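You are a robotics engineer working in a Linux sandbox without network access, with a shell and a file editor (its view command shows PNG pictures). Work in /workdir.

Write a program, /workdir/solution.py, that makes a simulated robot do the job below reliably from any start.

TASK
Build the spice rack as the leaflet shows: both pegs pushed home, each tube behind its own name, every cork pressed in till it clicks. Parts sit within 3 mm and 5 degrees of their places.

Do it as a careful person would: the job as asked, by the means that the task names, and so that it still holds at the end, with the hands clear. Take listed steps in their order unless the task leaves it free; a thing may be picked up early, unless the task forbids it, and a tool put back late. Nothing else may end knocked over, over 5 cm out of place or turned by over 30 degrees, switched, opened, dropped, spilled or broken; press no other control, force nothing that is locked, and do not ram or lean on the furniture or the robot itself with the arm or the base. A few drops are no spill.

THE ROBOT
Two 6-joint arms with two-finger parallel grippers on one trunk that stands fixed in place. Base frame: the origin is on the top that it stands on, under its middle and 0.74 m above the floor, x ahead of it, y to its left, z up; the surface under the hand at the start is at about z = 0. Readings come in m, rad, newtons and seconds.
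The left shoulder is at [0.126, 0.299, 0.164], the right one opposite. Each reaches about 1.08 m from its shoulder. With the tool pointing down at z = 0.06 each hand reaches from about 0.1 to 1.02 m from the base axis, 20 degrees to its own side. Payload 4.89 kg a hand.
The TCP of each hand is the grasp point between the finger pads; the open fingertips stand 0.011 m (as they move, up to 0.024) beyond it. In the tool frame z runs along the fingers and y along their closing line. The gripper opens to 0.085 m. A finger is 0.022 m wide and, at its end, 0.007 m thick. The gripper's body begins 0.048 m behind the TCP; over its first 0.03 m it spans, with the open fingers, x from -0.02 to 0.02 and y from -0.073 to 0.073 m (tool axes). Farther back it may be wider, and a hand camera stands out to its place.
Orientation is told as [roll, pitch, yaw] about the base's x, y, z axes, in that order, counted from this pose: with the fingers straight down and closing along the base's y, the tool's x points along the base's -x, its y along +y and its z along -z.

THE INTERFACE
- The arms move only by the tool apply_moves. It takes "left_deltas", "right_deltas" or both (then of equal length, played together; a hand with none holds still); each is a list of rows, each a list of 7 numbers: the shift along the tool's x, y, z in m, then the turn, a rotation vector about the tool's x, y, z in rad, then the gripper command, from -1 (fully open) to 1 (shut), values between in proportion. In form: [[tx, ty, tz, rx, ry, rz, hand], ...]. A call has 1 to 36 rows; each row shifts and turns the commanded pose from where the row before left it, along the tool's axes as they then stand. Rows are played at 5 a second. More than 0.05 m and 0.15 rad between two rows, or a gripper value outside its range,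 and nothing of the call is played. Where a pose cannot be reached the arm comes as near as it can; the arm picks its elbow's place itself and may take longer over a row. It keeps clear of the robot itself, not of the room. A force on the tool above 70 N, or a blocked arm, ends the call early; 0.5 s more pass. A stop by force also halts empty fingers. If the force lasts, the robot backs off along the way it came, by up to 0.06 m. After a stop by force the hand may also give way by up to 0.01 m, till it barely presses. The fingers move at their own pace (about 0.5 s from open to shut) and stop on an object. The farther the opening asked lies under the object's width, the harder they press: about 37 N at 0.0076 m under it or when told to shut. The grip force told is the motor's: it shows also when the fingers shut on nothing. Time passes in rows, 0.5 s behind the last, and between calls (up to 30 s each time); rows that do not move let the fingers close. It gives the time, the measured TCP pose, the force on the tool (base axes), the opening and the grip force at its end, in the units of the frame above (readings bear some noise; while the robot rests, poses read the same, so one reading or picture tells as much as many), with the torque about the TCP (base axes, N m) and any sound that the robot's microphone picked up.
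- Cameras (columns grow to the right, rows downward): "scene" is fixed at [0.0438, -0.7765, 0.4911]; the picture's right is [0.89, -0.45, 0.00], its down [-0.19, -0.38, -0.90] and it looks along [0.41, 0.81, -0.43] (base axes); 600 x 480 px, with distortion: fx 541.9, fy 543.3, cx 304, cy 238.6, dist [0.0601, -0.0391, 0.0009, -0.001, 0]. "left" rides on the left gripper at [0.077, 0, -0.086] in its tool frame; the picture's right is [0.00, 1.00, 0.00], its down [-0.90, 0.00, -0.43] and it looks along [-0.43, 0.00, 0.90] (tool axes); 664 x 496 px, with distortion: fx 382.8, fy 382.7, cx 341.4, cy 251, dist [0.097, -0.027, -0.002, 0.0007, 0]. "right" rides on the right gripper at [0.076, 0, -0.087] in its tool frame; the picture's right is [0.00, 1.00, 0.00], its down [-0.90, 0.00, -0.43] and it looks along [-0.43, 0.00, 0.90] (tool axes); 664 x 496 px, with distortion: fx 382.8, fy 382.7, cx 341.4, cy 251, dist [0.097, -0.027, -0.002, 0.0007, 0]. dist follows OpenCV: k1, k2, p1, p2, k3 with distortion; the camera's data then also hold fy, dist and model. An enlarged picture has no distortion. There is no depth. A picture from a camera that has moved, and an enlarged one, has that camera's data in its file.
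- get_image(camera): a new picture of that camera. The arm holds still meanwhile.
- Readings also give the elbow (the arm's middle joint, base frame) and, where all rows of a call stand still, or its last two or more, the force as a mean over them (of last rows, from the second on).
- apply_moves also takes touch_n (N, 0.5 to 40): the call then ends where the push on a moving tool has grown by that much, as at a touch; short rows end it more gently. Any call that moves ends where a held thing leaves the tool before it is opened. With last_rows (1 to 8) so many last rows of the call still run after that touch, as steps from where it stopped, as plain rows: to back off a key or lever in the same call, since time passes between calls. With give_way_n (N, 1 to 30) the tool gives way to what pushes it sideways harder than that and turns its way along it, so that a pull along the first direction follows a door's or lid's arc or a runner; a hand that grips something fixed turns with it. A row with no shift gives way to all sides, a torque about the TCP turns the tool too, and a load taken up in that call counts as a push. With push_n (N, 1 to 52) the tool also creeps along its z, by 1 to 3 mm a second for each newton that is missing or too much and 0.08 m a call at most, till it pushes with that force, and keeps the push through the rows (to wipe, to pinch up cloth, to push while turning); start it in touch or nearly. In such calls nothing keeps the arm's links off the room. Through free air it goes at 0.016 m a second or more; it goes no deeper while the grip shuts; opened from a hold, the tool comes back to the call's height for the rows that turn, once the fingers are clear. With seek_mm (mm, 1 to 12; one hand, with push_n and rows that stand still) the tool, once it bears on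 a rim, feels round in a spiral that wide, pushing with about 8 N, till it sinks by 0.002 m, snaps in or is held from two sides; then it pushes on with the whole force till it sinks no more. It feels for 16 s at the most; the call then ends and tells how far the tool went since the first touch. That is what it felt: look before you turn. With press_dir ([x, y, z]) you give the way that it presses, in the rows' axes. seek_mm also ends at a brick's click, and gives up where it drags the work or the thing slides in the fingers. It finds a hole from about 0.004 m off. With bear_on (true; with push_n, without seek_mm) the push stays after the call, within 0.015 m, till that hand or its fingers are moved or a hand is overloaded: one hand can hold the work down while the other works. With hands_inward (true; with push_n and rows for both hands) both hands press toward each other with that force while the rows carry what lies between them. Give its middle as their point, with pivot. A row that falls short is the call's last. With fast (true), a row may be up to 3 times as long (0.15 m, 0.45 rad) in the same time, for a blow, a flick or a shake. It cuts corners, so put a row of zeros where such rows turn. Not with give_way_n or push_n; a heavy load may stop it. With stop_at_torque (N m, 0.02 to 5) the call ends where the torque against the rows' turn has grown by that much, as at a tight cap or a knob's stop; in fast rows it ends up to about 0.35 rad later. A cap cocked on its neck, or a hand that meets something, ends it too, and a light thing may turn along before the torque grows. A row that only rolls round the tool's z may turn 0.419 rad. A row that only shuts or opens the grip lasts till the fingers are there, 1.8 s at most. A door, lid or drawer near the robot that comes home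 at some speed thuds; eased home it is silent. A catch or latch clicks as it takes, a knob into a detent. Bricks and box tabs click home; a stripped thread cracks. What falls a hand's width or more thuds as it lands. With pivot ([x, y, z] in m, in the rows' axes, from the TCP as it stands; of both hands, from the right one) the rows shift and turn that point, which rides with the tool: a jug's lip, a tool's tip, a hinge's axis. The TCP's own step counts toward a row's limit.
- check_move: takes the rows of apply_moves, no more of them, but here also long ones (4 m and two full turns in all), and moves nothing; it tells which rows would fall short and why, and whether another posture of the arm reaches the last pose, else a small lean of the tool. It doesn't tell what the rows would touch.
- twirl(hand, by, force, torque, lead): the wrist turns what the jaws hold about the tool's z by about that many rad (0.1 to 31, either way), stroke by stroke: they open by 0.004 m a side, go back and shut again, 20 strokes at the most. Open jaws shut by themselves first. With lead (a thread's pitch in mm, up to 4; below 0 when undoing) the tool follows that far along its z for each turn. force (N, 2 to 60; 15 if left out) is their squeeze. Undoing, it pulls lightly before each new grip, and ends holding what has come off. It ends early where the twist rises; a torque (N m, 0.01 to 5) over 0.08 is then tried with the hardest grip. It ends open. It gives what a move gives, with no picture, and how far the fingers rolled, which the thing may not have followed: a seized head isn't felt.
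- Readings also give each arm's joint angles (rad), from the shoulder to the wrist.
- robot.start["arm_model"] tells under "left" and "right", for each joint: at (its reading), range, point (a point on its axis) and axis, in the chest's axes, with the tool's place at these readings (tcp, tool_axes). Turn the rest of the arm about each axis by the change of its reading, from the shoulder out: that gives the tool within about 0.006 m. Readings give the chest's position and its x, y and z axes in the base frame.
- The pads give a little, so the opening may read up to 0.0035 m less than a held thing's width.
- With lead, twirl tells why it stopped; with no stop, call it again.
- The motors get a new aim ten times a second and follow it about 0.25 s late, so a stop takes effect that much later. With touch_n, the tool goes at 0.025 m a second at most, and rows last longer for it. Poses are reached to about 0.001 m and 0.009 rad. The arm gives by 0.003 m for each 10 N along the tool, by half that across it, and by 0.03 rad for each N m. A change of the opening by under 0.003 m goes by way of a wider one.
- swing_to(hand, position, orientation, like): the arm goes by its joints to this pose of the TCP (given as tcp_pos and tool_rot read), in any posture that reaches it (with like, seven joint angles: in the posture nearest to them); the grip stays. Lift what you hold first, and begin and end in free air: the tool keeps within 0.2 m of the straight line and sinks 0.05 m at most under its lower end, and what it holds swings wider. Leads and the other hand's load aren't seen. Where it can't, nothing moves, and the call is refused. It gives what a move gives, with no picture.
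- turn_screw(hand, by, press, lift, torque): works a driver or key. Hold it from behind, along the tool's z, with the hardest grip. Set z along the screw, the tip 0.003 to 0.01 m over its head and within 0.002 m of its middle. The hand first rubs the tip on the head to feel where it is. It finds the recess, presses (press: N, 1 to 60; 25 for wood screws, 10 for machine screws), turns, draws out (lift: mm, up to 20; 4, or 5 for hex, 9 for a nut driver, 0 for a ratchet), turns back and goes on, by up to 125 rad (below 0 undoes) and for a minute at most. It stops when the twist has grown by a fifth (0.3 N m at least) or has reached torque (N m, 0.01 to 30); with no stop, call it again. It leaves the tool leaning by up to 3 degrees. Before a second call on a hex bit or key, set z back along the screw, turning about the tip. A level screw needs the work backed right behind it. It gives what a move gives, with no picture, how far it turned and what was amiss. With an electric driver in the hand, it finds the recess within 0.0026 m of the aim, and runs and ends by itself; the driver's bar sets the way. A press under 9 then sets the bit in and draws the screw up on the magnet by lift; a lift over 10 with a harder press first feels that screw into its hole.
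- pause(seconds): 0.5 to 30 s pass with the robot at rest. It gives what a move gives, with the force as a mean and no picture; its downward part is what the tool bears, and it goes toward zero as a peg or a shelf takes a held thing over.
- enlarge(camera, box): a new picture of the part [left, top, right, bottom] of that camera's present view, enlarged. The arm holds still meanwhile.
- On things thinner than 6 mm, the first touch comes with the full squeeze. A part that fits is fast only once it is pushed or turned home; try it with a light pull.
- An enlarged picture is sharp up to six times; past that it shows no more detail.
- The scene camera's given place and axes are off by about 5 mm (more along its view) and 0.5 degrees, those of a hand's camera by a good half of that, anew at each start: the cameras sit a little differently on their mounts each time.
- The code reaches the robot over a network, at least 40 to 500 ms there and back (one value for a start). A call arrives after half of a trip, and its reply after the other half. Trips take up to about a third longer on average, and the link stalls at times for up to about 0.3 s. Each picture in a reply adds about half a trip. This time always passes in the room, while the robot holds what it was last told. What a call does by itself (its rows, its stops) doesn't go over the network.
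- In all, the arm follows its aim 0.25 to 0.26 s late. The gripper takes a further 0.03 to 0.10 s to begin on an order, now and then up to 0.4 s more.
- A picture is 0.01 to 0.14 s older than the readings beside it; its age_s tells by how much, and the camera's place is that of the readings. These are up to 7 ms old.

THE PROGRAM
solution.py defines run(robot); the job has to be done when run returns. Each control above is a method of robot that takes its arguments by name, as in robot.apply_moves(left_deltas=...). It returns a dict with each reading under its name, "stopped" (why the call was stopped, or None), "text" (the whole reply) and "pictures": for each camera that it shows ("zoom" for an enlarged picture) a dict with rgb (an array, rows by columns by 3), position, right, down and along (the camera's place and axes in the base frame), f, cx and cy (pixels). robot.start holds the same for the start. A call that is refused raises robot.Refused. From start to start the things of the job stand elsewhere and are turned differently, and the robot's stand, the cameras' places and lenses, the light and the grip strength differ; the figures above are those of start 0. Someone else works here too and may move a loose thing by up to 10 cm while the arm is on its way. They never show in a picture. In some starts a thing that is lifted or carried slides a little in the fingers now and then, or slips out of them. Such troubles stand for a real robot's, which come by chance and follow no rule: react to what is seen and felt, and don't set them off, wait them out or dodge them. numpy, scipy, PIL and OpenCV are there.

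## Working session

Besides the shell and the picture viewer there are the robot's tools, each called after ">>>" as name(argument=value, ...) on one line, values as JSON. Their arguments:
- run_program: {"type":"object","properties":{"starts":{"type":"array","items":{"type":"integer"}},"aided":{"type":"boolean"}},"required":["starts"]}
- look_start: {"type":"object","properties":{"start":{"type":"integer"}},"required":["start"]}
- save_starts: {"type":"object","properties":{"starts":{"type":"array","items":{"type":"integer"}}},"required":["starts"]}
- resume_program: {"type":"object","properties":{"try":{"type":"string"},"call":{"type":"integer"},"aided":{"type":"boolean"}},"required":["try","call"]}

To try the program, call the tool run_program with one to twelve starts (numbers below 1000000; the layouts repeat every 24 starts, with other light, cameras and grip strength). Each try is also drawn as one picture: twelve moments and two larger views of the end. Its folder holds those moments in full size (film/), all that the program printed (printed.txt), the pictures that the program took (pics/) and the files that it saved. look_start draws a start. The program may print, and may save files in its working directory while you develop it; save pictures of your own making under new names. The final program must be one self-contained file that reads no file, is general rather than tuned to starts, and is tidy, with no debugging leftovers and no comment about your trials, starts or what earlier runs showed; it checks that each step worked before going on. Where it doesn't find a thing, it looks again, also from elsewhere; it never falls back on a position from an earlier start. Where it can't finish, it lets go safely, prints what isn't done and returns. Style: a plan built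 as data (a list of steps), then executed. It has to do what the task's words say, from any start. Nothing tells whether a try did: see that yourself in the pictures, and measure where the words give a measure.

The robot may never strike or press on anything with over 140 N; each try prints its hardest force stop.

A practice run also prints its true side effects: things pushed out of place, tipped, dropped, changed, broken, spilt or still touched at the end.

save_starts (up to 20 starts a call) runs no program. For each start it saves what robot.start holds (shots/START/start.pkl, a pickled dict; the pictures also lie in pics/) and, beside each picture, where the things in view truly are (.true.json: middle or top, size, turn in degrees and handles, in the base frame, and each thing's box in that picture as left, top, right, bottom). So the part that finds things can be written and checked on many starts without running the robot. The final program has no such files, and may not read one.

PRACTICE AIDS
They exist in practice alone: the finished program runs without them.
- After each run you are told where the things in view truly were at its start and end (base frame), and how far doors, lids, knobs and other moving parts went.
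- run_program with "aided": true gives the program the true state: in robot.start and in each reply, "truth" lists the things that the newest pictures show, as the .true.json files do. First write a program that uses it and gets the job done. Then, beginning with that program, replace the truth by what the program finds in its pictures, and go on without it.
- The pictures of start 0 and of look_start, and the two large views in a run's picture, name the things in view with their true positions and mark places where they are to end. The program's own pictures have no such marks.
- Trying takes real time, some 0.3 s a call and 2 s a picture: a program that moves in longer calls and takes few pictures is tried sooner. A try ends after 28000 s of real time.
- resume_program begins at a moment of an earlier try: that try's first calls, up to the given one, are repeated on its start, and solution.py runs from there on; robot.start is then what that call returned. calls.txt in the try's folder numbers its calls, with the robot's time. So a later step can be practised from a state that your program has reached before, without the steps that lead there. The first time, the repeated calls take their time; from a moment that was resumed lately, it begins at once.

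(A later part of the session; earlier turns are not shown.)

>>> run_program(starts=[210,211,212,213,214,215,216,217,218,219])

```text
start 210: the program ran to its end; ended at 308 s after 164 calls; force stops 0; side effects: none; picture: runs/031_start210/film.png
truly, at the start (base frame, m): slate plinth middle [0.187, 0.078, 0.012], turned 79.0 degrees; oak upright middle [0.41, -0.201, 0.051], turned 63.0 degrees; walnut peg middle [0.413, 0.054, 0.008], turned -75.0 degrees; oak upright middle [0.286, -0.283, 0.051], turned 126.0 degrees; walnut peg middle [0.446, -0.022, 0.008], turned -63.0 degrees; oak rail middle [0.331, -0.027, 0.007], turned 90.0 degrees; red pepper tube middle [0.331, 0.33, 0.073], turned -89.0 degrees; oregano tube middle [0.389, 0.358, 0.073], turned -89.0 degrees; turmeric tube middle [0.33, 0.384, 0.073], turned -89.0 degrees; cajun tube middle [0.388, 0.412, 0.073], turned -89.0 degrees; garlic tube middle [0.329, 0.438, 0.073], turned -89.0 degrees; cayenne tube middle [0.332, 0.276, 0.073], turned -89.0 degrees; curry tube middle [0.389, 0.304, 0.073], turned -89.0 degrees; cork stopper middle [0.435, -0.075, 0.013], turned 93.0 degrees; cork stopper middle [0.15, -0.269, 0.013], turned -89.0 degrees; cork stopper middle [0.177, -0.399, 0.013], turned -163.0 degrees
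truly, at the end (base frame, m): slate plinth middle [0.187, 0.078, 0.012], turned 79.0 degrees; oak upright middle [0.147, -0.075, 0.061], turned 79.0 degrees; walnut peg middle [0.413, 0.054, 0.008], turned -75.0 degrees; oak upright middle [0.205, 0.236, 0.061], turned -101.0 degrees; walnut peg middle [0.446, -0.022, 0.008], turned -63.0 degrees; oak rail middle [0.176, 0.08, 0.083], turned 79.0 degrees; red pepper tube middle [0.331, 0.33, 0.073], turned -89.0 degrees; oregano tube middle [0.389, 0.358, 0.073], turned -89.0 degrees; turmeric tube middle [0.33, 0.384, 0.073], turned -89.0 degrees; cajun tube middle [0.388, 0.412, 0.073], turned -89.0 degrees; garlic tube middle [0.329, 0.438, 0.073], turned -89.0 degrees; cayenne tube middle [0.332, 0.276, 0.073], turned -89.0 degrees; curry tube middle [0.389, 0.304, 0.073], turned -89.0 degrees; cork stopper middle [0.435, -0.075, 0.013], turned 93.0 degrees; cork stopper middle [0.15, -0.269, 0.013], turned -89.0 degrees; cork stopper middle [0.177, -0.399, 0.013], turned -163.0 degrees
The rack is built.
real 548s cpu 61s calls 164 pics 33

start 211: the program ran to its end; ended at 297 s after 170 calls; force stops 0; side effects: none; picture: runs/031_start211/film.png
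truly, at the start (base frame, m): slate plinth middle [0.305, 0.053, 0.012], turned -91.0 degrees; oak upright middle [0.209, 0.048, 0.051], turned 79.0 degrees; walnut peg middle [0.486, 0.076, 0.008], turned -118.0 degrees; oak upright middle [0.241, -0.19, 0.051], turned -122.0 degrees; walnut peg middle [0.466, -0.028, 0.008], turned -44.0 degrees; oak rail middle [0.398, 0.071, 0.007], turned -90.0 degrees; red pepper tube middle [0.343, 0.365, 0.073], turned -85.0 degrees; oregano tube middle [0.399, 0.397, 0.073], turned -85.0 degrees; turmeric tube middle [0.339, 0.419, 0.073], turned -85.0 degrees; cajun tube middle [0.394, 0.451, 0.073], turned -85.0 degrees; garlic tube middle [0.334, 0.472, 0.073], turned -85.0 degrees; cayenne tube middle [0.348, 0.311, 0.073], turned -85.0 degrees; curry tube middle [0.404, 0.343, 0.073], turned -85.0 degrees; cork stopper middle [0.137, -0.252, 0.013], turned 22.0 degrees; cork stopper middle [0.191, -0.071, 0.013], turned -74.0 degrees; cork stopper middle [0.5, -0.257, 0.013], turned -115.0 degrees
truly, at the end (base frame, m): slate plinth middle [0.305, 0.053, 0.012], turned -91.0 degrees; oak upright middle [0.311, -0.105, 0.061], turned 88.0 degrees; walnut peg middle [0.486, 0.076, 0.008], turned -118.0 degrees; oak upright middle [0.319, 0.211, 0.061], turned -92.0 degrees; walnut peg middle [0.466, -0.028, 0.008], turned -44.0 degrees; oak rail middle [0.315, 0.052, 0.083], turned -92.0 degrees; red pepper tube middle [0.343, 0.365, 0.073], turned -85.0 degrees; oregano tube middle [0.399, 0.397, 0.073], turned -85.0 degrees; turmeric tube middle [0.339, 0.419, 0.073], turned -85.0 degrees; cajun tube middle [0.394, 0.451, 0.073], turned -85.0 degrees; garlic tube middle [0.334, 0.472, 0.073], turned -85.0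 degrees; cayenne tube middle [0.348, 0.311, 0.073], turned -85.0 degrees; curry tube middle [0.404, 0.343, 0.073], turned -85.0 degrees; cork stopper middle [0.121, -0.08, 0.013], turned -147.0 degrees; cork stopper middle [0.137, -0.252, 0.013], turned 22.0 degrees; cork stopper middle [0.191, -0.071, 0.013], turned -74.0 degrees
The rack is built.
real 598s cpu 66s calls 170 pics 33

start 212: the program ran to its end; ended at 465 s after 232 calls; force stops 0; side effects: none; picture: runs/031_start212/film.png
truly, at the start (base frame, m): slate plinth middle [0.191, 0.095, 0.012], turned 88.0 degrees; oak upright middle [0.208, -0.275, 0.051], turned -20.0 degrees; walnut peg middle [0.453, 0.099, 0.008], turned 21.0 degrees; oak upright middle [0.617, -0.259, 0.051], turned 158.0 degrees; walnut peg middle [0.477, -0.064, 0.008], turned 34.0 degrees; oak rail middle [0.362, -0.017, 0.007], turned -97.0 degrees; red pepper tube middle [0.361, 0.296, 0.073], turned -80.0 degrees; oregano tube middle [0.413, 0.332, 0.073], turned -80.0 degrees; turmeric tube middle [0.351, 0.349, 0.073], turned -80.0 degrees; cajun tube middle [0.404, 0.385, 0.073], turned -80.0 degrees; garlic tube middle [0.342, 0.402, 0.073], turned -80.0 degrees; cayenne tube middle [0.37, 0.242, 0.073], turned -80.0 degrees; curry tube middle [0.422, 0.279, 0.073], turned -80.0 degrees; cork stopper middle [0.365, -0.34, 0.013], turned 1.0 degrees; cork stopper middle [0.402, -0.448, 0.013], turned 87.0 degrees; cork stopper middle [0.222, -0.127, 0.013], turned -156.0 degrees
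truly, at the end (base frame, m): slate plinth middle [0.191, 0.095, 0.012], turned 88.0 degrees; oak upright middle [0.173, -0.062, 0.061], turned 88.0 degrees; walnut peg middle [0.453, 0.099, 0.008], turned 21.0 degrees; oak upright middle [0.187, 0.253, 0.061], turned -93.0 degrees; walnut peg middle [0.477, -0.064, 0.008], turned 34.0 degrees; oak rail middle [0.181, 0.096, 0.083], turned -93.0 degrees; red pepper tube middle [0.361, 0.296, 0.073], turned -80.0 degrees; oregano tube middle [0.413, 0.332, 0.073], turned -80.0 degrees; turmeric tube middle [0.351, 0.349, 0.073], turned -80.0 degrees; cajun tube middle [0.404, 0.385, 0.073], turned -80.0 degrees; garlic tube middle [0.342, 0.402, 0.073], turned -80.0 degrees; cayenne tube middle [0.37, 0.242, 0.073], turned -80.0 degrees; curry tube middle [0.422, 0.279, 0.073], turned -80.0 degrees; cork stopper middle [0.365, -0.34, 0.013], turned 1.0 degrees; cork stopper middle [0.402, -0.448, 0.013], turned 87.0 degrees; cork stopper middle [0.222, -0.127, 0.013], turned -156.0 degrees
The rack is built.
real 841s cpu 102s calls 232 pics 42

start 213: the program ran to its end; ended at 575 s after 311 calls; force stops 0; side effects: none; picture: runs/031_start213/film.png
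truly, at the start (base frame, m): slate plinth middle [0.306, 0.108, 0.012], turned -87.0 degrees; oak upright middle [0.475, -0.331, 0.051], turned -98.0 degrees; walnut peg middle [0.473, 0.248, 0.008], turned -143.0 degrees; oak upright middle [0.269, -0.282, 0.022], turned 106.0 degrees; walnut peg middle [0.465, 0.013, 0.008], turned -149.0 degrees; oak rail middle [0.4, 0.085, 0.007], turned -91.0 degrees; red pepper tube middle [0.407, 0.374, 0.073], turned -90.0 degrees; oregano tube middle [0.465, 0.401, 0.073], turned -90.0 degrees; turmeric tube middle [0.407, 0.428, 0.073], turned -90.0 degrees; cajun tube middle [0.464, 0.455, 0.073], turned -90.0 degrees; garlic tube middle [0.406, 0.482, 0.073], turned -90.0 degrees; cayenne tube middle [0.407, 0.32, 0.073], turned -90.0 degrees; curry tube middle [0.465, 0.347, 0.073], turned -90.0 degrees; cork stopper middle [0.207, 0.124, 0.013], turned -119.0 degrees; cork stopper middle [0.125, -0.125, 0.013], turned 10.0 degrees; cork stopper middle [0.123, -0.306, 0.013], turned -13.0 degrees
truly, at the end (base frame, m): slate plinth middle [0.306, 0.108, 0.012], turned -87.0 degrees; oak upright middle [0.31, 0.267, 0.061], turned -87.0 degrees; walnut peg middle [0.473, 0.248, 0.008], turned -143.0 degrees; oak upright middle [0.324, -0.049, 0.061], turned -88.0 degrees; walnut peg middle [0.465, 0.013, 0.008], turned -149.0 degrees; oak rail middle [0.317, 0.109, 0.083], turned -88.0 degrees; red pepper tube middle [0.407, 0.374, 0.073], turned -90.0 degrees; oregano tube middle [0.465, 0.401, 0.073], turned -90.0 degrees; turmeric tube middle [0.407, 0.428, 0.073], turned -90.0 degrees; cajun tube middle [0.464, 0.455, 0.073], turned -90.0 degrees; garlic tube middle [0.406, 0.482, 0.073], turned -90.0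 degrees; cayenne tube middle [0.407, 0.32, 0.073], turned -90.0 degrees; curry tube middle [0.465, 0.347, 0.073], turned -90.0 degrees; cork stopper middle [0.207, 0.124, 0.013], turned -119.0 degrees; cork stopper middle [0.125, -0.125, 0.013], turned 10.0 degrees; cork stopper middle [0.123, -0.306, 0.013], turned -13.0 degrees
The rack is built.
real 1008s cpu 133s calls 311 pics 55

start 214: the program ran to its end; ended at 355 s after 162 calls; force stops 0; side effects: none; picture: runs/031_start214/film.png
truly, at the start (base frame, m): slate plinth middle [0.254, 0.118, 0.012], turned -87.0 degrees; oak upright middle [0.36, -0.371, 0.051], turned 14.0 degrees; walnut peg middle [0.439, 0.224, 0.008], turned 25.0 degrees; oak upright middle [0.596, -0.158, 0.051], turned -157.0 degrees; walnut peg middle [0.448, 0.028, 0.008], turned -19.0 degrees; oak rail middle [0.347, 0.117, 0.007], turned -90.0 degrees; red pepper tube middle [0.378, 0.404, 0.073], turned -82.0 degrees; oregano tube middle [0.432, 0.438, 0.073], turned -82.0 degrees; turmeric tube middle [0.37, 0.457, 0.073], turned -82.0 degrees; cajun tube middle [0.424, 0.492, 0.073], turned -82.0 degrees; garlic tube middle [0.363, 0.511, 0.073], turned -82.0 degrees; cayenne tube middle [0.385, 0.35, 0.073], turned -82.0 degrees; curry tube middle [0.439, 0.385, 0.073], turned -82.0 degrees; cork stopper middle [0.282, -0.245, 0.013], turned -134.0 degrees; cork stopper middle [0.425, -0.299, 0.013], turned 23.0 degrees; cork stopper middle [0.111, -0.222, 0.013], turned -176.0 degrees
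truly, at the end (base frame, m): slate plinth middle [0.254, 0.118, 0.012], turned -87.0 degrees; oak upright middle [0.257, 0.276, 0.061], turned 93.0 degrees; walnut peg middle [0.439, 0.224, 0.008], turned 25.0 degrees; oak upright middle [0.273, -0.04, 0.061], turned -87.0 degrees; walnut peg middle [0.448, 0.028, 0.008], turned -19.0 degrees; oak rail middle [0.265, 0.118, 0.083], turned -87.0 degrees; red pepper tube middle [0.378, 0.404, 0.073], turned -82.0 degrees; oregano tube middle [0.432, 0.438, 0.073], turned -82.0 degrees; turmeric tube middle [0.37, 0.457, 0.073], turned -82.0 degrees; cajun tube middle [0.424, 0.492, 0.073], turned -82.0 degrees; garlic tube middle [0.363, 0.511, 0.073], turned -82.0 degrees; cayenne tube middle [0.385, 0.35, 0.073], turned -82.0 degrees; curry tube middle [0.439, 0.385, 0.073], turned -82.0 degrees; cork stopper middle [0.282, -0.245, 0.013], turned -134.0 degrees; cork stopper middle [0.425, -0.299, 0.013], turned 23.0 degrees; cork stopper middle [0.111, -0.222, 0.013], turned -176.0 degrees
The rack is built.
real 600s cpu 64s calls 162 pics 33

start 215: the program ran to its end; ended at 351 s after 195 calls; force stops 0; side effects: none; picture: runs/031_start215/film.png
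truly, at the start (base frame, m): slate plinth middle [0.301, 0.108, 0.012], turned -91.0 degrees; oak upright middle [0.301, -0.208, 0.051], turned 149.0 degrees; walnut peg middle [0.46, 0.11, 0.008], turned 63.0 degrees; oak upright middle [0.358, -0.187, 0.051], turned -85.0 degrees; walnut peg middle [0.473, -0.049, 0.008], turned 179.0 degrees; oak rail middle [0.387, 0.109, 0.007], turned -90.0 degrees; red pepper tube middle [0.339, 0.443, 0.073], turned -112.0 degrees; oregano tube middle [0.403, 0.446, 0.073], turned -112.0 degrees; turmeric tube middle [0.36, 0.493, 0.073], turned -112.0 degrees; cajun tube middle [0.423, 0.496, 0.073], turned -112.0 degrees; garlic tube middle [0.38, 0.543, 0.073], turned -112.0 degrees; cayenne tube middle [0.319, 0.393, 0.073], turned -112.0 degrees; curry tube middle [0.383, 0.396, 0.073], turned -112.0 degrees; cork stopper middle [0.359, -0.334, 0.013], turned -172.0 degrees; cork stopper middle [0.147, -0.055, 0.013], turned -178.0 degrees; cork stopper middle [0.166, 0.05, 0.013], turned -131.0 degrees
truly, at the end (base frame, m): slate plinth middle [0.301, 0.108, 0.012], turned -91.0 degrees; oak upright middle [0.308, -0.05, 0.061], turned -91.0 degrees; walnut peg middle [0.46, 0.11, 0.008], turned 63.0 degrees; oak upright middle [0.315, 0.266, 0.061], turned -91.0 degrees; walnut peg middle [0.473, -0.049, 0.008], turned 179.0 degrees; oak rail middle [0.312, 0.108, 0.083], turned -91.0 degrees; red pepper tube middle [0.339, 0.443, 0.073], turned -112.0 degrees; oregano tube middle [0.403, 0.446, 0.073], turned -112.0 degrees; turmeric tube middle [0.36, 0.493, 0.073], turned -112.0 degrees; cajun tube middle [0.423, 0.496, 0.073], turned -112.0 degrees; garlic tube middle [0.38, 0.543, 0.073], turned -112.0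 degrees; cayenne tube middle [0.319, 0.393, 0.073], turned -112.0 degrees; curry tube middle [0.383, 0.396, 0.073], turned -112.0 degrees; cork stopper middle [0.359, -0.334, 0.013], turned -172.0 degrees; cork stopper middle [0.147, -0.055, 0.013], turned -178.0 degrees; cork stopper middle [0.166, 0.05, 0.013], turned -131.0 degrees
The rack is built.
real 636s cpu 64s calls 195 pics 34

start 216: the program ran to its end; ended at 324 s after 168 calls; force stops 0; side effects: none; picture: runs/031_start216/film.png
truly, at the start (base frame, m): slate plinth middle [0.29, 0.102, 0.012], turned -89.0 degrees; oak upright middle [0.318, -0.203, 0.051], turned 105.0 degrees; walnut peg middle [0.472, 0.208, 0.008], turned 157.0 degrees; oak upright middle [0.305, -0.389, 0.051], turned -29.0 degrees; walnut peg middle [0.459, -0.06, 0.008], turned -107.0 degrees; oak rail middle [0.38, 0.086, 0.007], turned -91.0 degrees; red pepper tube middle [0.376, 0.415, 0.073], turned -84.0 degrees; oregano tube middle [0.431, 0.447, 0.073], turned -84.0 degrees; turmeric tube middle [0.371, 0.469, 0.073], turned -84.0 degrees; cajun tube middle [0.426, 0.501, 0.073], turned -84.0 degrees; garlic tube middle [0.365, 0.522, 0.073], turned -84.0 degrees; cayenne tube middle [0.381, 0.361, 0.073], turned -84.0 degrees; curry tube middle [0.436, 0.394, 0.073], turned -84.0 degrees; cork stopper middle [0.438, 0.11, 0.013], turned 73.0 degrees; cork stopper middle [0.531, -0.232, 0.013], turned 41.0 degrees; cork stopper middle [0.31, -0.273, 0.013], turned -142.0 degrees
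truly, at the end (base frame, m): slate plinth middle [0.29, 0.102, 0.012], turned -89.0 degrees; oak upright middle [0.299, 0.26, 0.061], turned 91.0 degrees; walnut peg middle [0.472, 0.208, 0.008], turned 157.0 degrees; oak upright middle [0.304, -0.056, 0.061], turned 91.0 degrees; walnut peg middle [0.459, -0.06, 0.008], turned -107.0 degrees; oak rail middle [0.301, 0.102, 0.083], turned -89.0 degrees; red pepper tube middle [0.376, 0.415, 0.073], turned -84.0 degrees; oregano tube middle [0.431, 0.447, 0.073], turned -84.0 degrees; turmeric tube middle [0.371, 0.469, 0.073], turned -84.0 degrees; cajun tube middle [0.426, 0.501, 0.073], turned -84.0 degrees; garlic tube middle [0.365, 0.522, 0.073], turned -84.0 degrees; cayenne tube middle [0.381, 0.361, 0.073], turned -84.0 degrees; curry tube middle [0.436, 0.394, 0.073], turned -84.0 degrees; cork stopper middle [0.438, 0.11, 0.013], turned 73.0 degrees; cork stopper middle [0.531, -0.232, 0.013], turned 41.0 degrees; cork stopper middle [0.31, -0.273, 0.013], turned -142.0 degrees
The rack is built.
real 585s cpu 65s calls 168 pics 33

start 217: the program ran to its end; ended at 388 s after 162 calls; force stops 0; side effects: none; picture: runs/031_start217/film.png
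truly, at the start (base frame, m): slate plinth middle [0.235, 0.108, 0.012], turned -94.0 degrees; oak upright middle [0.452, -0.376, 0.051], turned -153.0 degrees; walnut peg middle [0.444, 0.216, 0.008], turned -164.0 degrees; oak upright middle [0.267, -0.299, 0.051], turned -23.0 degrees; walnut peg middle [0.446, 0.028, 0.008], turned -100.0 degrees; oak rail middle [0.361, 0.111, 0.007], turned -87.0 degrees; red pepper tube middle [0.408, 0.388, 0.073], turned -55.0 degrees; oregano tube middle [0.44, 0.443, 0.073], turned -55.0 degrees; turmeric tube middle [0.377, 0.433, 0.073], turned -55.0 degrees; cajun tube middle [0.41, 0.488, 0.073], turned -55.0 degrees; garlic tube middle [0.347, 0.477, 0.073], turned -55.0 degrees; cayenne tube middle [0.439, 0.344, 0.073], turned -55.0 degrees; curry tube middle [0.471, 0.399, 0.073], turned -55.0 degrees; cork stopper middle [0.099, -0.245, 0.013], turned 154.0 degrees; cork stopper middle [0.539, -0.18, 0.013], turned -65.0 degrees; cork stopper middle [0.188, -0.219, 0.013], turned -59.0 degrees
truly, at the end (base frame, m): slate plinth middle [0.235, 0.108, 0.012], turned -94.0 degrees; oak upright middle [0.234, -0.05, 0.061], turned -94.0 degrees; walnut peg middle [0.444, 0.216, 0.008], turned -164.0 degrees; oak upright middle [0.257, 0.265, 0.061], turned 86.0 degrees; walnut peg middle [0.446, 0.028, 0.008], turned -100.0 degrees; oak rail middle [0.245, 0.108, 0.083], turned -94.0 degrees; red pepper tube middle [0.408, 0.388, 0.073], turned -55.0 degrees; oregano tube middle [0.44, 0.443, 0.073], turned -55.0 degrees; turmeric tube middle [0.377, 0.433, 0.073], turned -55.0 degrees; cajun tube middle [0.41, 0.488, 0.073], turned -55.0 degrees; garlic tube middle [0.347, 0.477, 0.073], turned -55.0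 degrees; cayenne tube middle [0.439, 0.344, 0.073], turned -55.0 degrees; curry tube middle [0.471, 0.399, 0.073], turned -55.0 degrees; cork stopper middle [0.099, -0.245, 0.013], turned 154.0 degrees; cork stopper middle [0.539, -0.18, 0.013], turned -65.0 degrees; cork stopper middle [0.188, -0.219, 0.013], turned -59.0 degrees
The rack is built.
real 793s cpu 147s calls 162 pics 33

start 218: the program ran to its end; ended at 539 s after 257 calls; force stops 0; side effects: none; picture: runs/031_start218/film.png
truly, at the start (base frame, m): slate plinth middle [0.288, 0.014, 0.012], turned -87.0 degrees; oak upright middle [0.198, -0.05, 0.051], turned 119.0 degrees; walnut peg middle [0.487, 0.058, 0.008], turned -79.0 degrees; walnut peg middle [0.468, -0.133, 0.008], turned -90.0 degrees; oak rail middle [0.385, -0.031, 0.007], turned 93.0 degrees; red pepper tube middle [0.409, 0.254, 0.073], turned -94.0 degrees; oregano tube middle [0.469, 0.278, 0.073], turned -94.0 degrees; turmeric tube middle [0.413, 0.308, 0.073], turned -94.0 degrees; cajun tube middle [0.472, 0.331, 0.073], turned -94.0 degrees; garlic tube middle [0.416, 0.362, 0.073], turned -94.0 degrees; cayenne tube middle [0.406, 0.2, 0.073], turned -94.0 degrees; curry tube middle [0.466, 0.224, 0.073], turned -94.0 degrees; cork stopper middle [0.321, -0.521, 0.013], turned 59.0 degrees; cork stopper middle [0.51, -0.396, 0.013], turned 78.0 degrees; cork stopper middle [0.297, -0.297, 0.013], turned -26.0 degrees; cork stopper middle [0.234, -0.428, 0.013], turned -127.0 degrees
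truly, at the end (base frame, m): slate plinth middle [0.288, 0.014, 0.012], turned -87.0 degrees; oak upright middle [0.292, 0.172, 0.061], turned 92.0 degrees; walnut peg middle [0.487, 0.058, 0.008], turned -79.0 degrees; oak upright middle [0.305, -0.144, 0.061], turned 92.0 degrees; walnut peg middle [0.468, -0.133, 0.008], turned -90.0 degrees; oak rail middle [0.299, 0.014, 0.083], turned 92.0 degrees; red pepper tube middle [0.41, 0.254, 0.073], turned -93.0 degrees; oregano tube middle [0.469, 0.278, 0.073], turned -93.0 degrees; turmeric tube middle [0.413, 0.308, 0.073], turned -93.0 degrees; cajun tube middle [0.472, 0.331, 0.073], turned -93.0 degrees; garlic tube middle [0.416, 0.362, 0.073], turned -93.0 degrees; cayenne tube middle [0.406, 0.2, 0.073], turned -93.0 degrees; curry tube middle [0.466, 0.224, 0.073], turned -93.0 degrees; cork stopper middle [0.193, 0.006, 0.013], turned 65.0 degrees; cork stopper middle [0.321, -0.521, 0.013], turned 59.0 degrees; cork stopper middle [0.51, -0.396, 0.013], turned 78.0 degrees
The rack is built.
real 1003s cpu 154s calls 257 pics 51

start 219: the program ran to its end; ended at 357 s after 157 calls; force stops 0; side effects: none; picture: runs/031_start219/film.png
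truly, at the start (base frame, m): slate plinth middle [0.297, 0.102, 0.012], turned -90.0 degrees; oak upright middle [0.511, -0.177, 0.051], turned -29.0 degrees; walnut peg middle [0.473, 0.233, 0.008], turned 24.0 degrees; oak upright middle [0.114, -0.15, 0.051], turned -33.0 degrees; walnut peg middle [0.473, 0.079, 0.008], turned -86.0 degrees; oak rail middle [0.389, 0.111, 0.007], turned -89.0 degrees; red pepper tube middle [0.317, 0.431, 0.073], turned -106.0 degrees; oregano tube middle [0.38, 0.44, 0.073], turned -106.0 degrees; turmeric tube middle [0.332, 0.482, 0.073], turned -106.0 degrees; cajun tube middle [0.395, 0.492, 0.073], turned -106.0 degrees; garlic tube middle [0.347, 0.534, 0.073], turned -106.0 degrees; cayenne tube middle [0.302, 0.379, 0.073], turned -106.0 degrees; curry tube middle [0.365, 0.389, 0.073], turned -106.0 degrees; cork stopper middle [0.197, 0.103, 0.013], turned 99.0 degrees; cork stopper middle [0.284, -0.381, 0.013], turned 33.0 degrees; cork stopper middle [0.339, -0.253, 0.013], turned 14.0 degrees
truly, at the end (base frame, m): slate plinth middle [0.297, 0.102, 0.012], turned -90.0 degrees; oak upright middle [0.305, -0.057, 0.061], turned -91.0 degrees; walnut peg middle [0.473, 0.233, 0.008], turned 24.0 degrees; oak upright middle [0.308, 0.26, 0.061], turned 89.0 degrees; walnut peg middle [0.473, 0.079, 0.008], turned -86.0 degrees; oak rail middle [0.306, 0.101, 0.083], turned -91.0 degrees; red pepper tube middle [0.317, 0.431, 0.073], turned -106.0 degrees; oregano tube middle [0.38, 0.44, 0.073], turned -106.0 degrees; turmeric tube middle [0.332, 0.482, 0.073], turned -106.0 degrees; cajun tube middle [0.395, 0.492, 0.073], turned -106.0 degrees; garlic tube middle [0.347, 0.534, 0.073], turned -106.0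 degrees; cayenne tube middle [0.302, 0.379, 0.073], turned -106.0 degrees; curry tube middle [0.365, 0.389, 0.073], turned -106.0 degrees; cork stopper middle [0.197, 0.103, 0.013], turned 99.0 degrees; cork stopper middle [0.284, -0.381, 0.013], turned 33.0 degrees; cork stopper middle [0.339, -0.253, 0.013], turned 14.0 degrees
The rack is built.
real 634s cpu 65s calls 157 pics 33
```

```bash
cd /workdir && cat dev/build.sh && wc -l src/*.py && python3 dev/sum.py 031 | tail -80
```

```text
#!/bin/bash
cd /workdir; cat src/*.py > /tmp/core.py; python3 dev/lint.py /tmp/core.py
if [ "$1" = final ]; then cp /tmp/core.py solution.py; else (cat /tmp/core.py; echo; echo "DROP_TEST = '$1'"; cat dev/wrap.py) > solution.py; fi
python3 -c "import ast;ast.parse(open('/workdir/solution.py').read())"; wc -l /tmp/core.py
  191 src/a_geom.py
  210 src/b_world.py
  248 src/c1_edges.py
  232 src/c2_search.py
  243 src/d_arm.py
  215 src/e_plan.py
  443 src/f_cell.py
 1782 total
# 031_start210 rail@98 R !!! INJECT rail row 6/11 at [312.   5. 15 thud !the rail slipped out of the fingers L !!! INJECT rail row 2/11 at [319.  -5. 11 !the rail slipped out of the fingers R s0.2 o0.5 !!! The rack is built.
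# 031_start211 upright 1@56 L HOLDv17[-0.4, 1.4, 19.9, -10.5, 33.5, 0.4] rim rim s0.1 o-0.1 | rail@108 L !!! INJECT rail row 6/9 at [388.  57. 163 thud !the rail slipped out of the fingers L !!! INJECT rail row 6/9 at [386.  55. 164 thud !the rail slipped out of the fingers L s0.2 o0.4 !!! The rack is built.
# 031_start212 rail@110 R !!! INJECT rail row 11/16 at [270.  92. 2 thud !the rail slipped out of the fingers DRAG !the rail could not be gripped where it l DRAG !the rail could not be gripped where it l DRAG !the rail could not be gripped where it l L !!! INJECT rail row 3/10 at [307.  77. 13 thud !the rail slipped out of the fingers L s0.1 o0.1 !!! The rack is built.
# 031_start213 upright 2@84 R/135 s-0.6 L/45 HOLDv22[-1.0, 0.3, 2.2, 5.4, -11.8, -2.6] s-0.1 L rim rim s-0.2 o0.3 | rail@157 L !!! INJECT rail row 5/13 at [399.  88. 15 thud !the rail slipped out of the fingers DRAG !the rail could not be gripped where it l DRAG !the rail could not be gripped where it l DRAG !the rail could not be gripped where it l DRAG !the rail could not be gripped where it l DRAG !the rail could not be gripped where it l DRAG !the rail could not be gripped where it l L !!! INJECT rail row 2/13 at [403.  63. 11 !the rail slipped out of the fingers L s-0.0 o-0.1 !!! The rack is built.
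# 031_start214 rail@98 R !!! INJECT rail row 2/9 at [347. 118. 111 !the rail slipped out of the fingers L !!! INJECT rail row 3/9 at [349. 116. 130 !the rail slipped out of the fingers L s0.2 o0.4 !!! The rack is built.
# 031_start215 upright 1@57 L rim rim rim rim rim s14.1 !stopped 14 mm short of its seat HOLDv18[5.3, -0.7, 27.4, -0.0, -87.2, 0.0] s-0.1 o-0.1 | rail@133 L !!! INJECT rail row 3/9 at [386. 107. 130 thud !the rail slipped out of the fingers L !!! INJECT rail row 3/9 at [386. 110. 130 !the rail slipped out of the fingers L s0.2 o-0.1 !!! The rack is built.
# 031_start216 rail@104 R !!! INJECT rail row 3/9 at [379.  87. 130 !the rail slipped out of the fingers L !!! INJECT rail row 6/9 at [375.  98. 163 !the rail slipped out of the fingers L s-0.0 o0.6 !!! The rack is built.
# 031_start217 rail@98 R !!! INJECT rail row 4/10 at [362. 109. 14 thud !the rail slipped out of the fingers L !!! INJECT rail row 7/10 at [325. 104. 16 thud !the rail slipped out of the fingers L s-0.2 o0.1 !!! The rack is built.
# 031_start218 rail@96 L !!! INJECT rail row 7/14 at [377.  -7. 20 thud !the rail slipped out of the fingers L !!! INJECT rail row 11/13 at [368.  17. 1 thud !the rail slipped out of the fingers DRAG !the rail could not be gripped where it l DRAG !the rail could not be gripped where it l DRAG !the rail could not be gripped where it l DRAG !the rail could not be gripped where it l DRAG !the rail could not be gripped where it l DRAG !the rail could not be gripped where it l L s0.0 o-0.0 !!! The rack is built.
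# 031_start219 rail@95 L !!! INJECT rail row 2/9 at [389. 110. 111 !the rail slipped out of the fingers L !!! INJECT rail row 2/9 at [393. 109. 111 !the rail slipped out of the fingers L s0.0 o0.3 !!! The rack is built.
```

```bash
cd /workdir && cat src/a_geom.py src/b_world.py
```

```text
"""Builds the spice rack of the leaflet with two arms and their hand cameras.

The table is surveyed, the hand cameras are calibrated on the plinth, and then the steps of
PLAN are carried out. Each step measures its part anew, plans its moves against a model of
the table, and is checked by touch and by sight before the next one begins.
Lengths are in metres; a pose is a 4 x 4 matrix in the base frame.
"""
import re
from collections import Counter
from contextlib import suppress
from dataclasses import dataclass, field, replace
from functools import cache, cached_property
from itertools import product

import cv2
import numpy as np
from scipy.ndimage import gaussian_filter1d
from scipy.optimize import linear_sum_assignment
from scipy.spatial.distance import cdist
from scipy.spatial.transform import Rotation

MM = 0.001
HANDS = ("right", "left")


class Trouble(Exception):
    """A step did not go as meant; it may be tried again."""


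class NoWay(Trouble):
    """An arm has no way to a pose, and has not moved."""


# ---------------------------------------------------------------- poses

def pose(position=(0, 0, 0), rotation=None):
    T = np.eye(4)
    T[:3, 3] = position
    if rotation is not None:
        T[:3, :3] = rotation
    return T


def turn(vector):
    return Rotation.from_rotvec(vector).as_matrix()


def flat(x=0.0, y=0.0, z=0.0, yaw=0.0):
    return pose((x, y, z), turn((0, 0, yaw)))


def nudged(T, step):
    """T shifted by step[:3] and turned about its own origin by step[3:], in base axes."""
    return pose(T[:3, 3] + step[:3], turn(step[3:]) @ T[:3, :3])


def shifted(T, shift):
    return pose(T[:3, 3] + shift, T[:3, :3])


def raised(T, height):
    return shifted(T, (0, 0, height))


def backed(tool, distance):
    return tool @ pose((0, 0, -distance))


def difference(A, B):
    """The step that nudges pose B into pose A."""
    return np.r_[A[:3, 3] - B[:3, 3], Rotation.from_matrix(A[:3, :3] @ B[:3, :3].T).as_rotvec()]


def place(T, points):
    return np.asarray(points) @ T[:3, :3].T + T[:3, 3]


def heading(T):
    return np.arctan2(T[1, 0], T[0, 0])


def norm(v):
    return np.linalg.norm(v, axis=-1)


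inv = np.linalg.inv
UP = np.array([0.0, 0.0, 1.0])
DOWN = pose(rotation=np.diag([-1.0, 1.0, -1.0]))


# ---------------------------------------------------------------- the robot's own shape

SHOULDER = np.array([0.06, -0.42, 0.164])
MIRROR = {"right": np.ones(3), "left": np.array([1.0, -1.0, 1.0])}
JOINT_LOW = np.array([-2.9, -1.6, 0.3, -1.1, 0.5, -2.98])
JOINT_HIGH = np.array([2.9, 1.9, 2.8, 4.7, 2.65, 2.98])
PARKED = np.array([1.4, -0.15, 0.6, 0.45, np.pi / 2, 1.4])
HOME = np.array([0.35, -0.25, 0.3])  # a point well within the right arm's reach
OPEN = 0.085


def lawful(q):
    return ((q > JOINT_LOW) & (q < JOINT_HIGH)).all(axis=1)


def forward(hand, q):
    """Tool poses for rows of joint angles, and the links as (from, to, radius, spheres)."""
    q1, q2, q3, q4, q5, q6 = np.atleast_2d(q).T[:, :, None]
    out = np.hstack([np.cos(q1), np.sin(q1), 0 * q1])
    side = np.cross(UP, out)
    upper = np.sin(q2) * out + np.cos(q2) * UP
    fore = np.sin(q2 + q3) * out + np.cos(q2 + q3) * UP
    wrist = np.cos(q2 + q3 - q4) * out - np.sin(q2 + q3 - q4) * UP
    z = np.cross(side, wrist) * np.sin(q5) + side * np.cos(q5)
    x = -wrist * np.cos(q6) - np.cross(z, wrist) * np.sin(q6)
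    base = SHOULDER + 0 * out
    elbow = base + 0.425 * upper + 0.007 * side
    first = elbow + 0.392 * fore
    second = first + 0.127 * side
    third = second + 0.1 * wrist
    links = [(base + 0.04 * side, base + 0.165 * side, 0.069, 4),
             (base + 0.138 * side + 0.05 * upper, base + 0.138 * side + 0.4 * upper, 0.052, 9),
             (elbow + 0.02 * side, elbow + 0.14 * side, 0.056, 4),
             (elbow + 0.04 * fore, first, 0.041, 10),
             (first - 0.02 * side, second, 0.042, 5),
             (second + 0.04 * wrist, third + 0.01 * wrist, 0.042, 3),
             (third - 0.02 * z, third + 0.06 * z, 0.042, 3)]
    m = MIRROR[hand]
    T = np.tile(np.eye(4), (len(q1), 1, 1))
    T[:, :3, :3] = np.stack([x, np.cross(z, x), z], axis=2) * m * m[:, None]
    T[:, :3, 3] = (third + 0.242 * z) * m
    return T, [(a * m, b * m, radius, count) for a, b, radius, count in links]


def inverse(hand, poses):
    """Joint angles, elbow up, for tool poses; a row is NaN where the arm does not reach."""
    T, m = np.reshape(poses, (-1, 4, 4)), MIRROR[hand]
    x, z = T[:, :3, 0] * m, T[:, :3, 2] * m
    d = T[:, :3, 3] * m - 0.242 * z - SHOULDER
    with np.errstate(invalid="ignore"):
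        q1 = np.arctan2(d[:, 1], d[:, 0]) - np.arcsin(0.134 / np.hypot(d[:, 0], d[:, 1]))
        out = np.stack([np.cos(q1), np.sin(q1), 0 * q1], axis=1)
        pitch = np.arctan2(-(z * out).sum(1), -z[:, 2])
        wrist = np.cos(pitch)[:, None] * out - np.sin(pitch)[:, None] * UP
        d = d - 0.1 * wrist
        far, high = (d * out).sum(1), d[:, 2]
        q3 = np.arccos((far ** 2 + high ** 2 - 0.425 ** 2 - 0.392 ** 2) / (2 * 0.425 * 0.392))
        q2 = np.arctan2(far, high) - np.arctan2(0.392 * np.sin(q3), 0.425 + 0.392 * np.cos(q3))
        q5 = np.arccos((z * np.cross(UP, out)).sum(1))
    q6 = np.arctan2(-(x * np.cross(z, wrist)).sum(1), -(x * wrist).sum(1))
    return np.stack([q1, q2, q3, q2 + q3 - pitch, q5, q6], axis=1)


def fingertip(gap):
    """How far the fingertips stand beyond the TCP at this opening."""
    return 0.024 - 0.0572 * (1 - np.sqrt(1 - ((gap / 2 - 0.005) / 0.0572) ** 2))


def gripper_spheres(gap):
    """Rows of x, y, z and radius in the tool frame: body, camera and fingers."""
    half, tip = gap / 2 / MM, fingertip(gap) / MM
    balls = [(0, 0, -150, 42), (0, 0, -120, 43), (0, 0, -88, 41), (-38, 0, -100, 24),
             (50, 0, -118, 24), (81, 0, -98, 32)]
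    for s in (-1, 1):
        balls += [(0, s * 48, -72, 22), (0, s * (34 + half / 2), -52, 18), (0, s * (half + 6), tip - 19, 6)]
        for x in (-7, 0, 7):
            balls += [(x, s * (half + 4), tip - back, 4.3) for back in (4, 11, 18, 25)]
        for x in (-6, 6):
            balls += [(x, s * (half + 8), tip - 33, 8), (x, s * (half + 17), tip - 49, 13)]
    return np.array(balls) * MM


def arm_spheres(hand, q, riders):
    """Centres (poses, spheres, 3) and radii of the arm's links, then of what rides on the tool."""
    T, links = forward(hand, q)
    centres = [np.linspace(a, b, count, axis=1) for a, b, _, count in links]
    radii = [np.full(count, radius) for _, _, radius, count in links]
    centres.append(np.einsum("nij,kj->nki", T[:, :3, :3], riders[:, :3]) + T[:, None, :3, 3])
    return np.concatenate(centres, axis=1), np.concatenate(radii + [riders[:, 3]])


def column(start, end, radius, count):
    return np.c_[np.linspace(start, end, count), np.full(count, radius)]


UPPER_ARM, WRIST = 13, 27  # where, among the spheres, the one ends and the other begins
TRUNK = np.vstack([column((0, 0, 0.08), (-0.13, 0, 0.9), 0.026, 30),
                   column((-0.07, 0, 0.05), (0.02, 0, 0.05), 0.05, 4),
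                   column((0, 0, 0.01), (-0.12, 0, 0.93), 0.055, 2)])
FEET = {hand: column((0.06, -0.42 * m[1], 0.02), (0.06, -0.42 * m[1], 0.185), 0.064, 6)
        for hand, m in MIRROR.items()}


# ---------------------------------------------------------------- the things on the table

def solid(centre, half, radius=0.0):
    """An upright box in mm, grown sideways by radius: a cylinder if it has no width."""
    return np.r_[centre, half, radius] * MM


def segment(a, b):
    """Rows of point and direction along a straight edge given in mm."""
    a, b = np.array(a, float), np.array(b, float)
    length = norm(b - a)
    count = int(np.clip(length / 2.5, 3, 50))
    along = np.tile((b - a) / length, (count, 1))
    return np.c_[(a + along * np.linspace(1.5, length - 1.5, count)[:, None]) * MM, along]


def rectangle(centre, half):
    """The edges of a rectangle whose half size is 0 along one axis."""
    u, v = np.diag(half)[np.nonzero(half)]
    corners = np.array(centre) + [-u - v, u - v, u + v, v - u]
    return np.vstack([segment(corners[i - 1], corners[i]) for i in range(4)])


def circle(centre, radius):
    angle = np.linspace(0, 2 * np.pi, 24, endpoint=False)
    out = np.c_[np.cos(angle), np.sin(angle), 0 * angle]
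    return np.c_[(centre + radius * out) * MM, np.cross(UP, out)]


def ring(z, radius, up=0):
    """Rows of point and normal round a cylinder, or on a face that looks up (1) or down (-1)."""
    rows = circle((0, 0, z), radius)
    return np.c_[rows[:, :3], np.cross(rows[:, 3:], UP) * (up == 0) + up * UP]


POCKETS = np.arange(-120, 121, 40)
ROW, ENDS = 10.5, (-158, 158)
PATCHES = [((x, -14.5, 24), (17.2, 6.5, 0)) for x in POCKETS]
LABEL_RIMS = [(z, 12.6) for z in (23, 59.2, 97.7, 108.2)]
SOLIDS = {
    "plinth": [solid((0, 0, 12), (180, 42.5, 12))],
    "rail": [solid((0, 0, 7), (180, 22, 7))],
    "upright": [solid((0, 0, 7), (9, 15, 7)), solid((0, 0, 40), (9, 22, 26)),
                solid((0, 0, 81.5), (9, 12, 15.5)), solid((0, 0, 99), (6.35, 9.25, 2))],
    "peg": [solid((0, -20, 0), (7.9, 11.8, 7.7)), solid((0, 9.9, 0), (4, 18.1, 4))],
    "tube": [solid((0, 0, 66.5), (0, 0, 63), 12.5)],
    "cork": [solid((0, 0, 18.5), (0, 0, 6.5), 12.85), solid((0, 0, 7.5), (0, 0, 4.5), 9.5),
             solid((0, 0, 1.5), (0, 0, 1.5), 8)],
    "holder": [solid((0, 0, 14), (104.5, 52, 14))],
    "block": [solid((0, 0, 11), (65, 35, 11))],
    "leaflet": [solid((0, 150, -0.5), (210, 150, 0.5))],
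}
MARKS = {
    "plinth": [rectangle(*patch) for patch in PATCHES] + [circle((x, ROW, 24), 13.25) for x in POCKETS],
    "rail": [circle((x, 0, 14), 13.45) for x in POCKETS] + [rectangle((x, 0, 14), (9.6, 12.5, 0)) for x in ENDS],
    "upright": [rectangle((0, y, 84.5), (4.5, 0, 4.5)) for y in (-12, 12)],
    "peg": [segment((-2, 32, 2), (2, 32, 2))] + [segment((4 * x, 28, 4), (2 * x, 32, 2)) for x in (-1, 1)],
    "tube": [circle((0, 0, z), r) for z, r in ((3.5, 12.4), *LABEL_RIMS, (129.8, 11.8))],
    "cork": [circle((0, 0, z), r) for z, r in ((0, 7.8), (12, 12.85), (25, 12.7))],
    "block": [rectangle((x, 0, 22), (10, 16, 0)) for x in (-35, 35)],
}
ROUND = ("tube", "cork")  # their rims are rounded, and are given as marks
CORK_SKIN = np.vstack([ring(-0.1, 4, -1), ring(6, 9.6), ring(18.5, 13), ring(25.1, 8, 1), ring(25.1, 3, 1)])
LABEL_SKIN = np.vstack([ring(z, 12.6) for z in (28, 54, 101, 104)])
LOAD_SPHERES = {
    "rail": np.vstack([column((-168, y, 7), (168, y, 7), 14, 18) for y in (-11, 11)]) * MM,
    "upright": np.vstack([column((0, y, 10), (0, y, 60), 14, 4) for y in (-11, 11)]) * MM,
    "peg": column((0, -24, 0), (0, 26, 0), 10, 5) * MM,
    "tube": column((0, 0, 10), (0, 0, 100), 14, 7) * MM,
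    "cork": column((0, 0, 10), (0, 0, 16), 14, 2) * MM,
}


@dataclass(eq=False)
class Thing:
    kind: str
    T: np.ndarray
    name: str = ""
    built: bool = False
    failures: Counter = field(default_factory=Counter)  # by hand
    close_ups: list = field(default_factory=list)  # views of it as it lies now
    way_out: np.ndarray = field(default_factory=lambda: 0.03 * UP)  # the shift that takes it off its place

    @property
    def points(self):
        return place(self.T, fixed_edges(self.kind)[:, :3])

    @property
    def middle(self):
        points = fixed_edges(self.kind)[:, :3]
        return place(self.T, (points.min(axis=0) + points.max(axis=0)) / 2)

    @property
    def top(self):
        return self.points[:, 2].max()

    @property
    def foot(self):
        return np.r_[self.middle[:2], self.points[:, 2].min()]


@cache
def fixed_edges(kind):
    """The edges of a kind's solids, but for those where two solids join, and its marks."""
    rows = list(MARKS.get(kind, []))
    for s in [] if kind in ROUND else SOLIDS[kind]:
        centre, half = s[:3] / MM, s[3:6] / MM
        ends = [centre - half * UP, centre + half * UP]
        corners = half * [(1, 1, 0), (1, -1, 0), (-1, 1, 0), (-1, -1, 0)]
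        edges = np.vstack([rectangle(end, half * [1, 1, 0]) for end in ends]
                          + [segment(ends[0] + c, ends[1] + c) for c in corners if half[2] > 2])
        rows.append(edges[distance_from([o for o in SOLIDS[kind] if o is not s], edges[:, :3]) > 0.1 * MM])
    return np.vstack(rows)


def outline(kind, eye):
    """Rows of point and direction along all edges of a kind, as seen from eye in its frame."""
    rows = [fixed_edges(kind)]
    for _, _, z, _, _, half, radius in np.array(SOLIDS[kind]) / MM:
        if 0 < radius < norm(eye[:2]) / MM:
            for side in (-1, 1):
                angle = np.arctan2(eye[1], eye[0]) + side * np.arccos(radius * MM / norm(eye[:2]))
                x, y = radius * np.cos(angle), radius * np.sin(angle)
                rows.append(segment((x, y, z - half), (x, y, z + half)))
    return np.vstack(rows)


def distance_from(solids, points):
    nearest = np.full(points.shape[:-1], 1.0)
    for s in solids:
        d = np.abs(points - s[:3]) - s[3:6]
        aside = np.hypot(np.maximum(d[..., 0], 0), np.maximum(d[..., 1], 0)) - s[6]
        nearest = np.minimum(nearest, np.hypot(np.maximum(aside, 0), np.maximum(d[..., 2], 0)))
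    return nearest


def distance_to(things, points):
    """Distance from each point to the nearest of the things."""
    nearest = np.full(points.shape[:-1], 1.0)
    for thing in things:
        local = (points - thing.T[:3, 3]) @ thing.T[:3, :3]
        nearest = np.minimum(nearest, distance_from(SOLIDS[thing.kind], local))
    return nearest


def sphere_gaps(centres, radii, others):
    d = cdist(centres.reshape(-1, 3), others[:, :3]) - others[:, 3]
    return d.min(axis=1).reshape(centres.shape[:-1]) - radii


WALL_MARGIN = np.array([0.05, 0.01])  # a window frame and sill stand out of the front wall


class Table:
    """What is known to stand on the table, and how much room it leaves an arm."""

    def __init__(self):
        self.things, self.forgotten = [], []
        self.last_seen = None  # where a thing that is missed now was last
        self.low, self.high = np.array([0.02, -0.6]), np.array([0.74, 0.59])

    def all(self, kind):
        return [t for t in self.things if t.kind == kind]

    def named(self, name):
        return next((t for t in self.things if t.name == name), None)

    def parts_for(self, step):
        """The part that has the step's name, or else one that lies on the rack, or else any nameless one."""
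        parts, rack = self.all(step.kind), [t for t in self.things if t.built]
        free = [t for t in parts if not t.name]
        in_the_way = [t for t in free if distance_to(rack, t.points).min() < 3 * MM]
        return [t for t in parts if t.name == step.name] or in_the_way or free

    @property
    def anchor(self):
        """The part of the rack by which its place is best measured."""
        return self.named("rail") or self.named("plinth")

    def move_rack(self, part, T):
        """Moves all that is built as one body, so that this part of it comes to pose T."""
        change = T @ inv(part.T)
        for thing in self.things:
            if thing.built:
                thing.T = change @ thing.T

    def forget(self, thing):
        self.things.remove(thing)
        self.forgotten.append(thing)
        self.last_seen = thing.middle

    def doubts(self, thing):
        """How often a thing of this kind was taken to be at this place, and then missed."""
        return sum(t.kind == thing.kind and norm(t.middle - thing.middle) < 0.015 for t in self.forgotten)

    def room(self, hand, q, riders, other_arm, ignore=()):
        """Per pose and sphere: the distance to the things, and the room to spare to the robot."""
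        centres, radii = arm_spheres(hand, np.where(lawful(q)[:, None], q, PARKED), riders)
        things = distance_to([t for t in self.things if t not in ignore], centres)
        walls = (self.high - WALL_MARGIN - centres[..., :2]).min(axis=2)
        things = np.minimum(np.minimum(things, walls), centres[..., 2]) - radii
        robot = np.minimum(sphere_gaps(centres, radii, TRUNK) - 0.005,
                           sphere_gaps(centres, radii, other_arm) - 0.024)
        own = norm(centres[:, WRIST:, None] - centres[:, None, :UPPER_ARM]) - radii[:UPPER_ARM]
        own = np.minimum(own.min(axis=2), sphere_gaps(centres[:, WRIST:], 0, FEET[hand]))
        robot[:, WRIST:] = np.minimum(robot[:, WRIST:], own - radii[WRIST:] - 0.028)
        robot[~lawful(q)] = -1.0
        return things, robot
```

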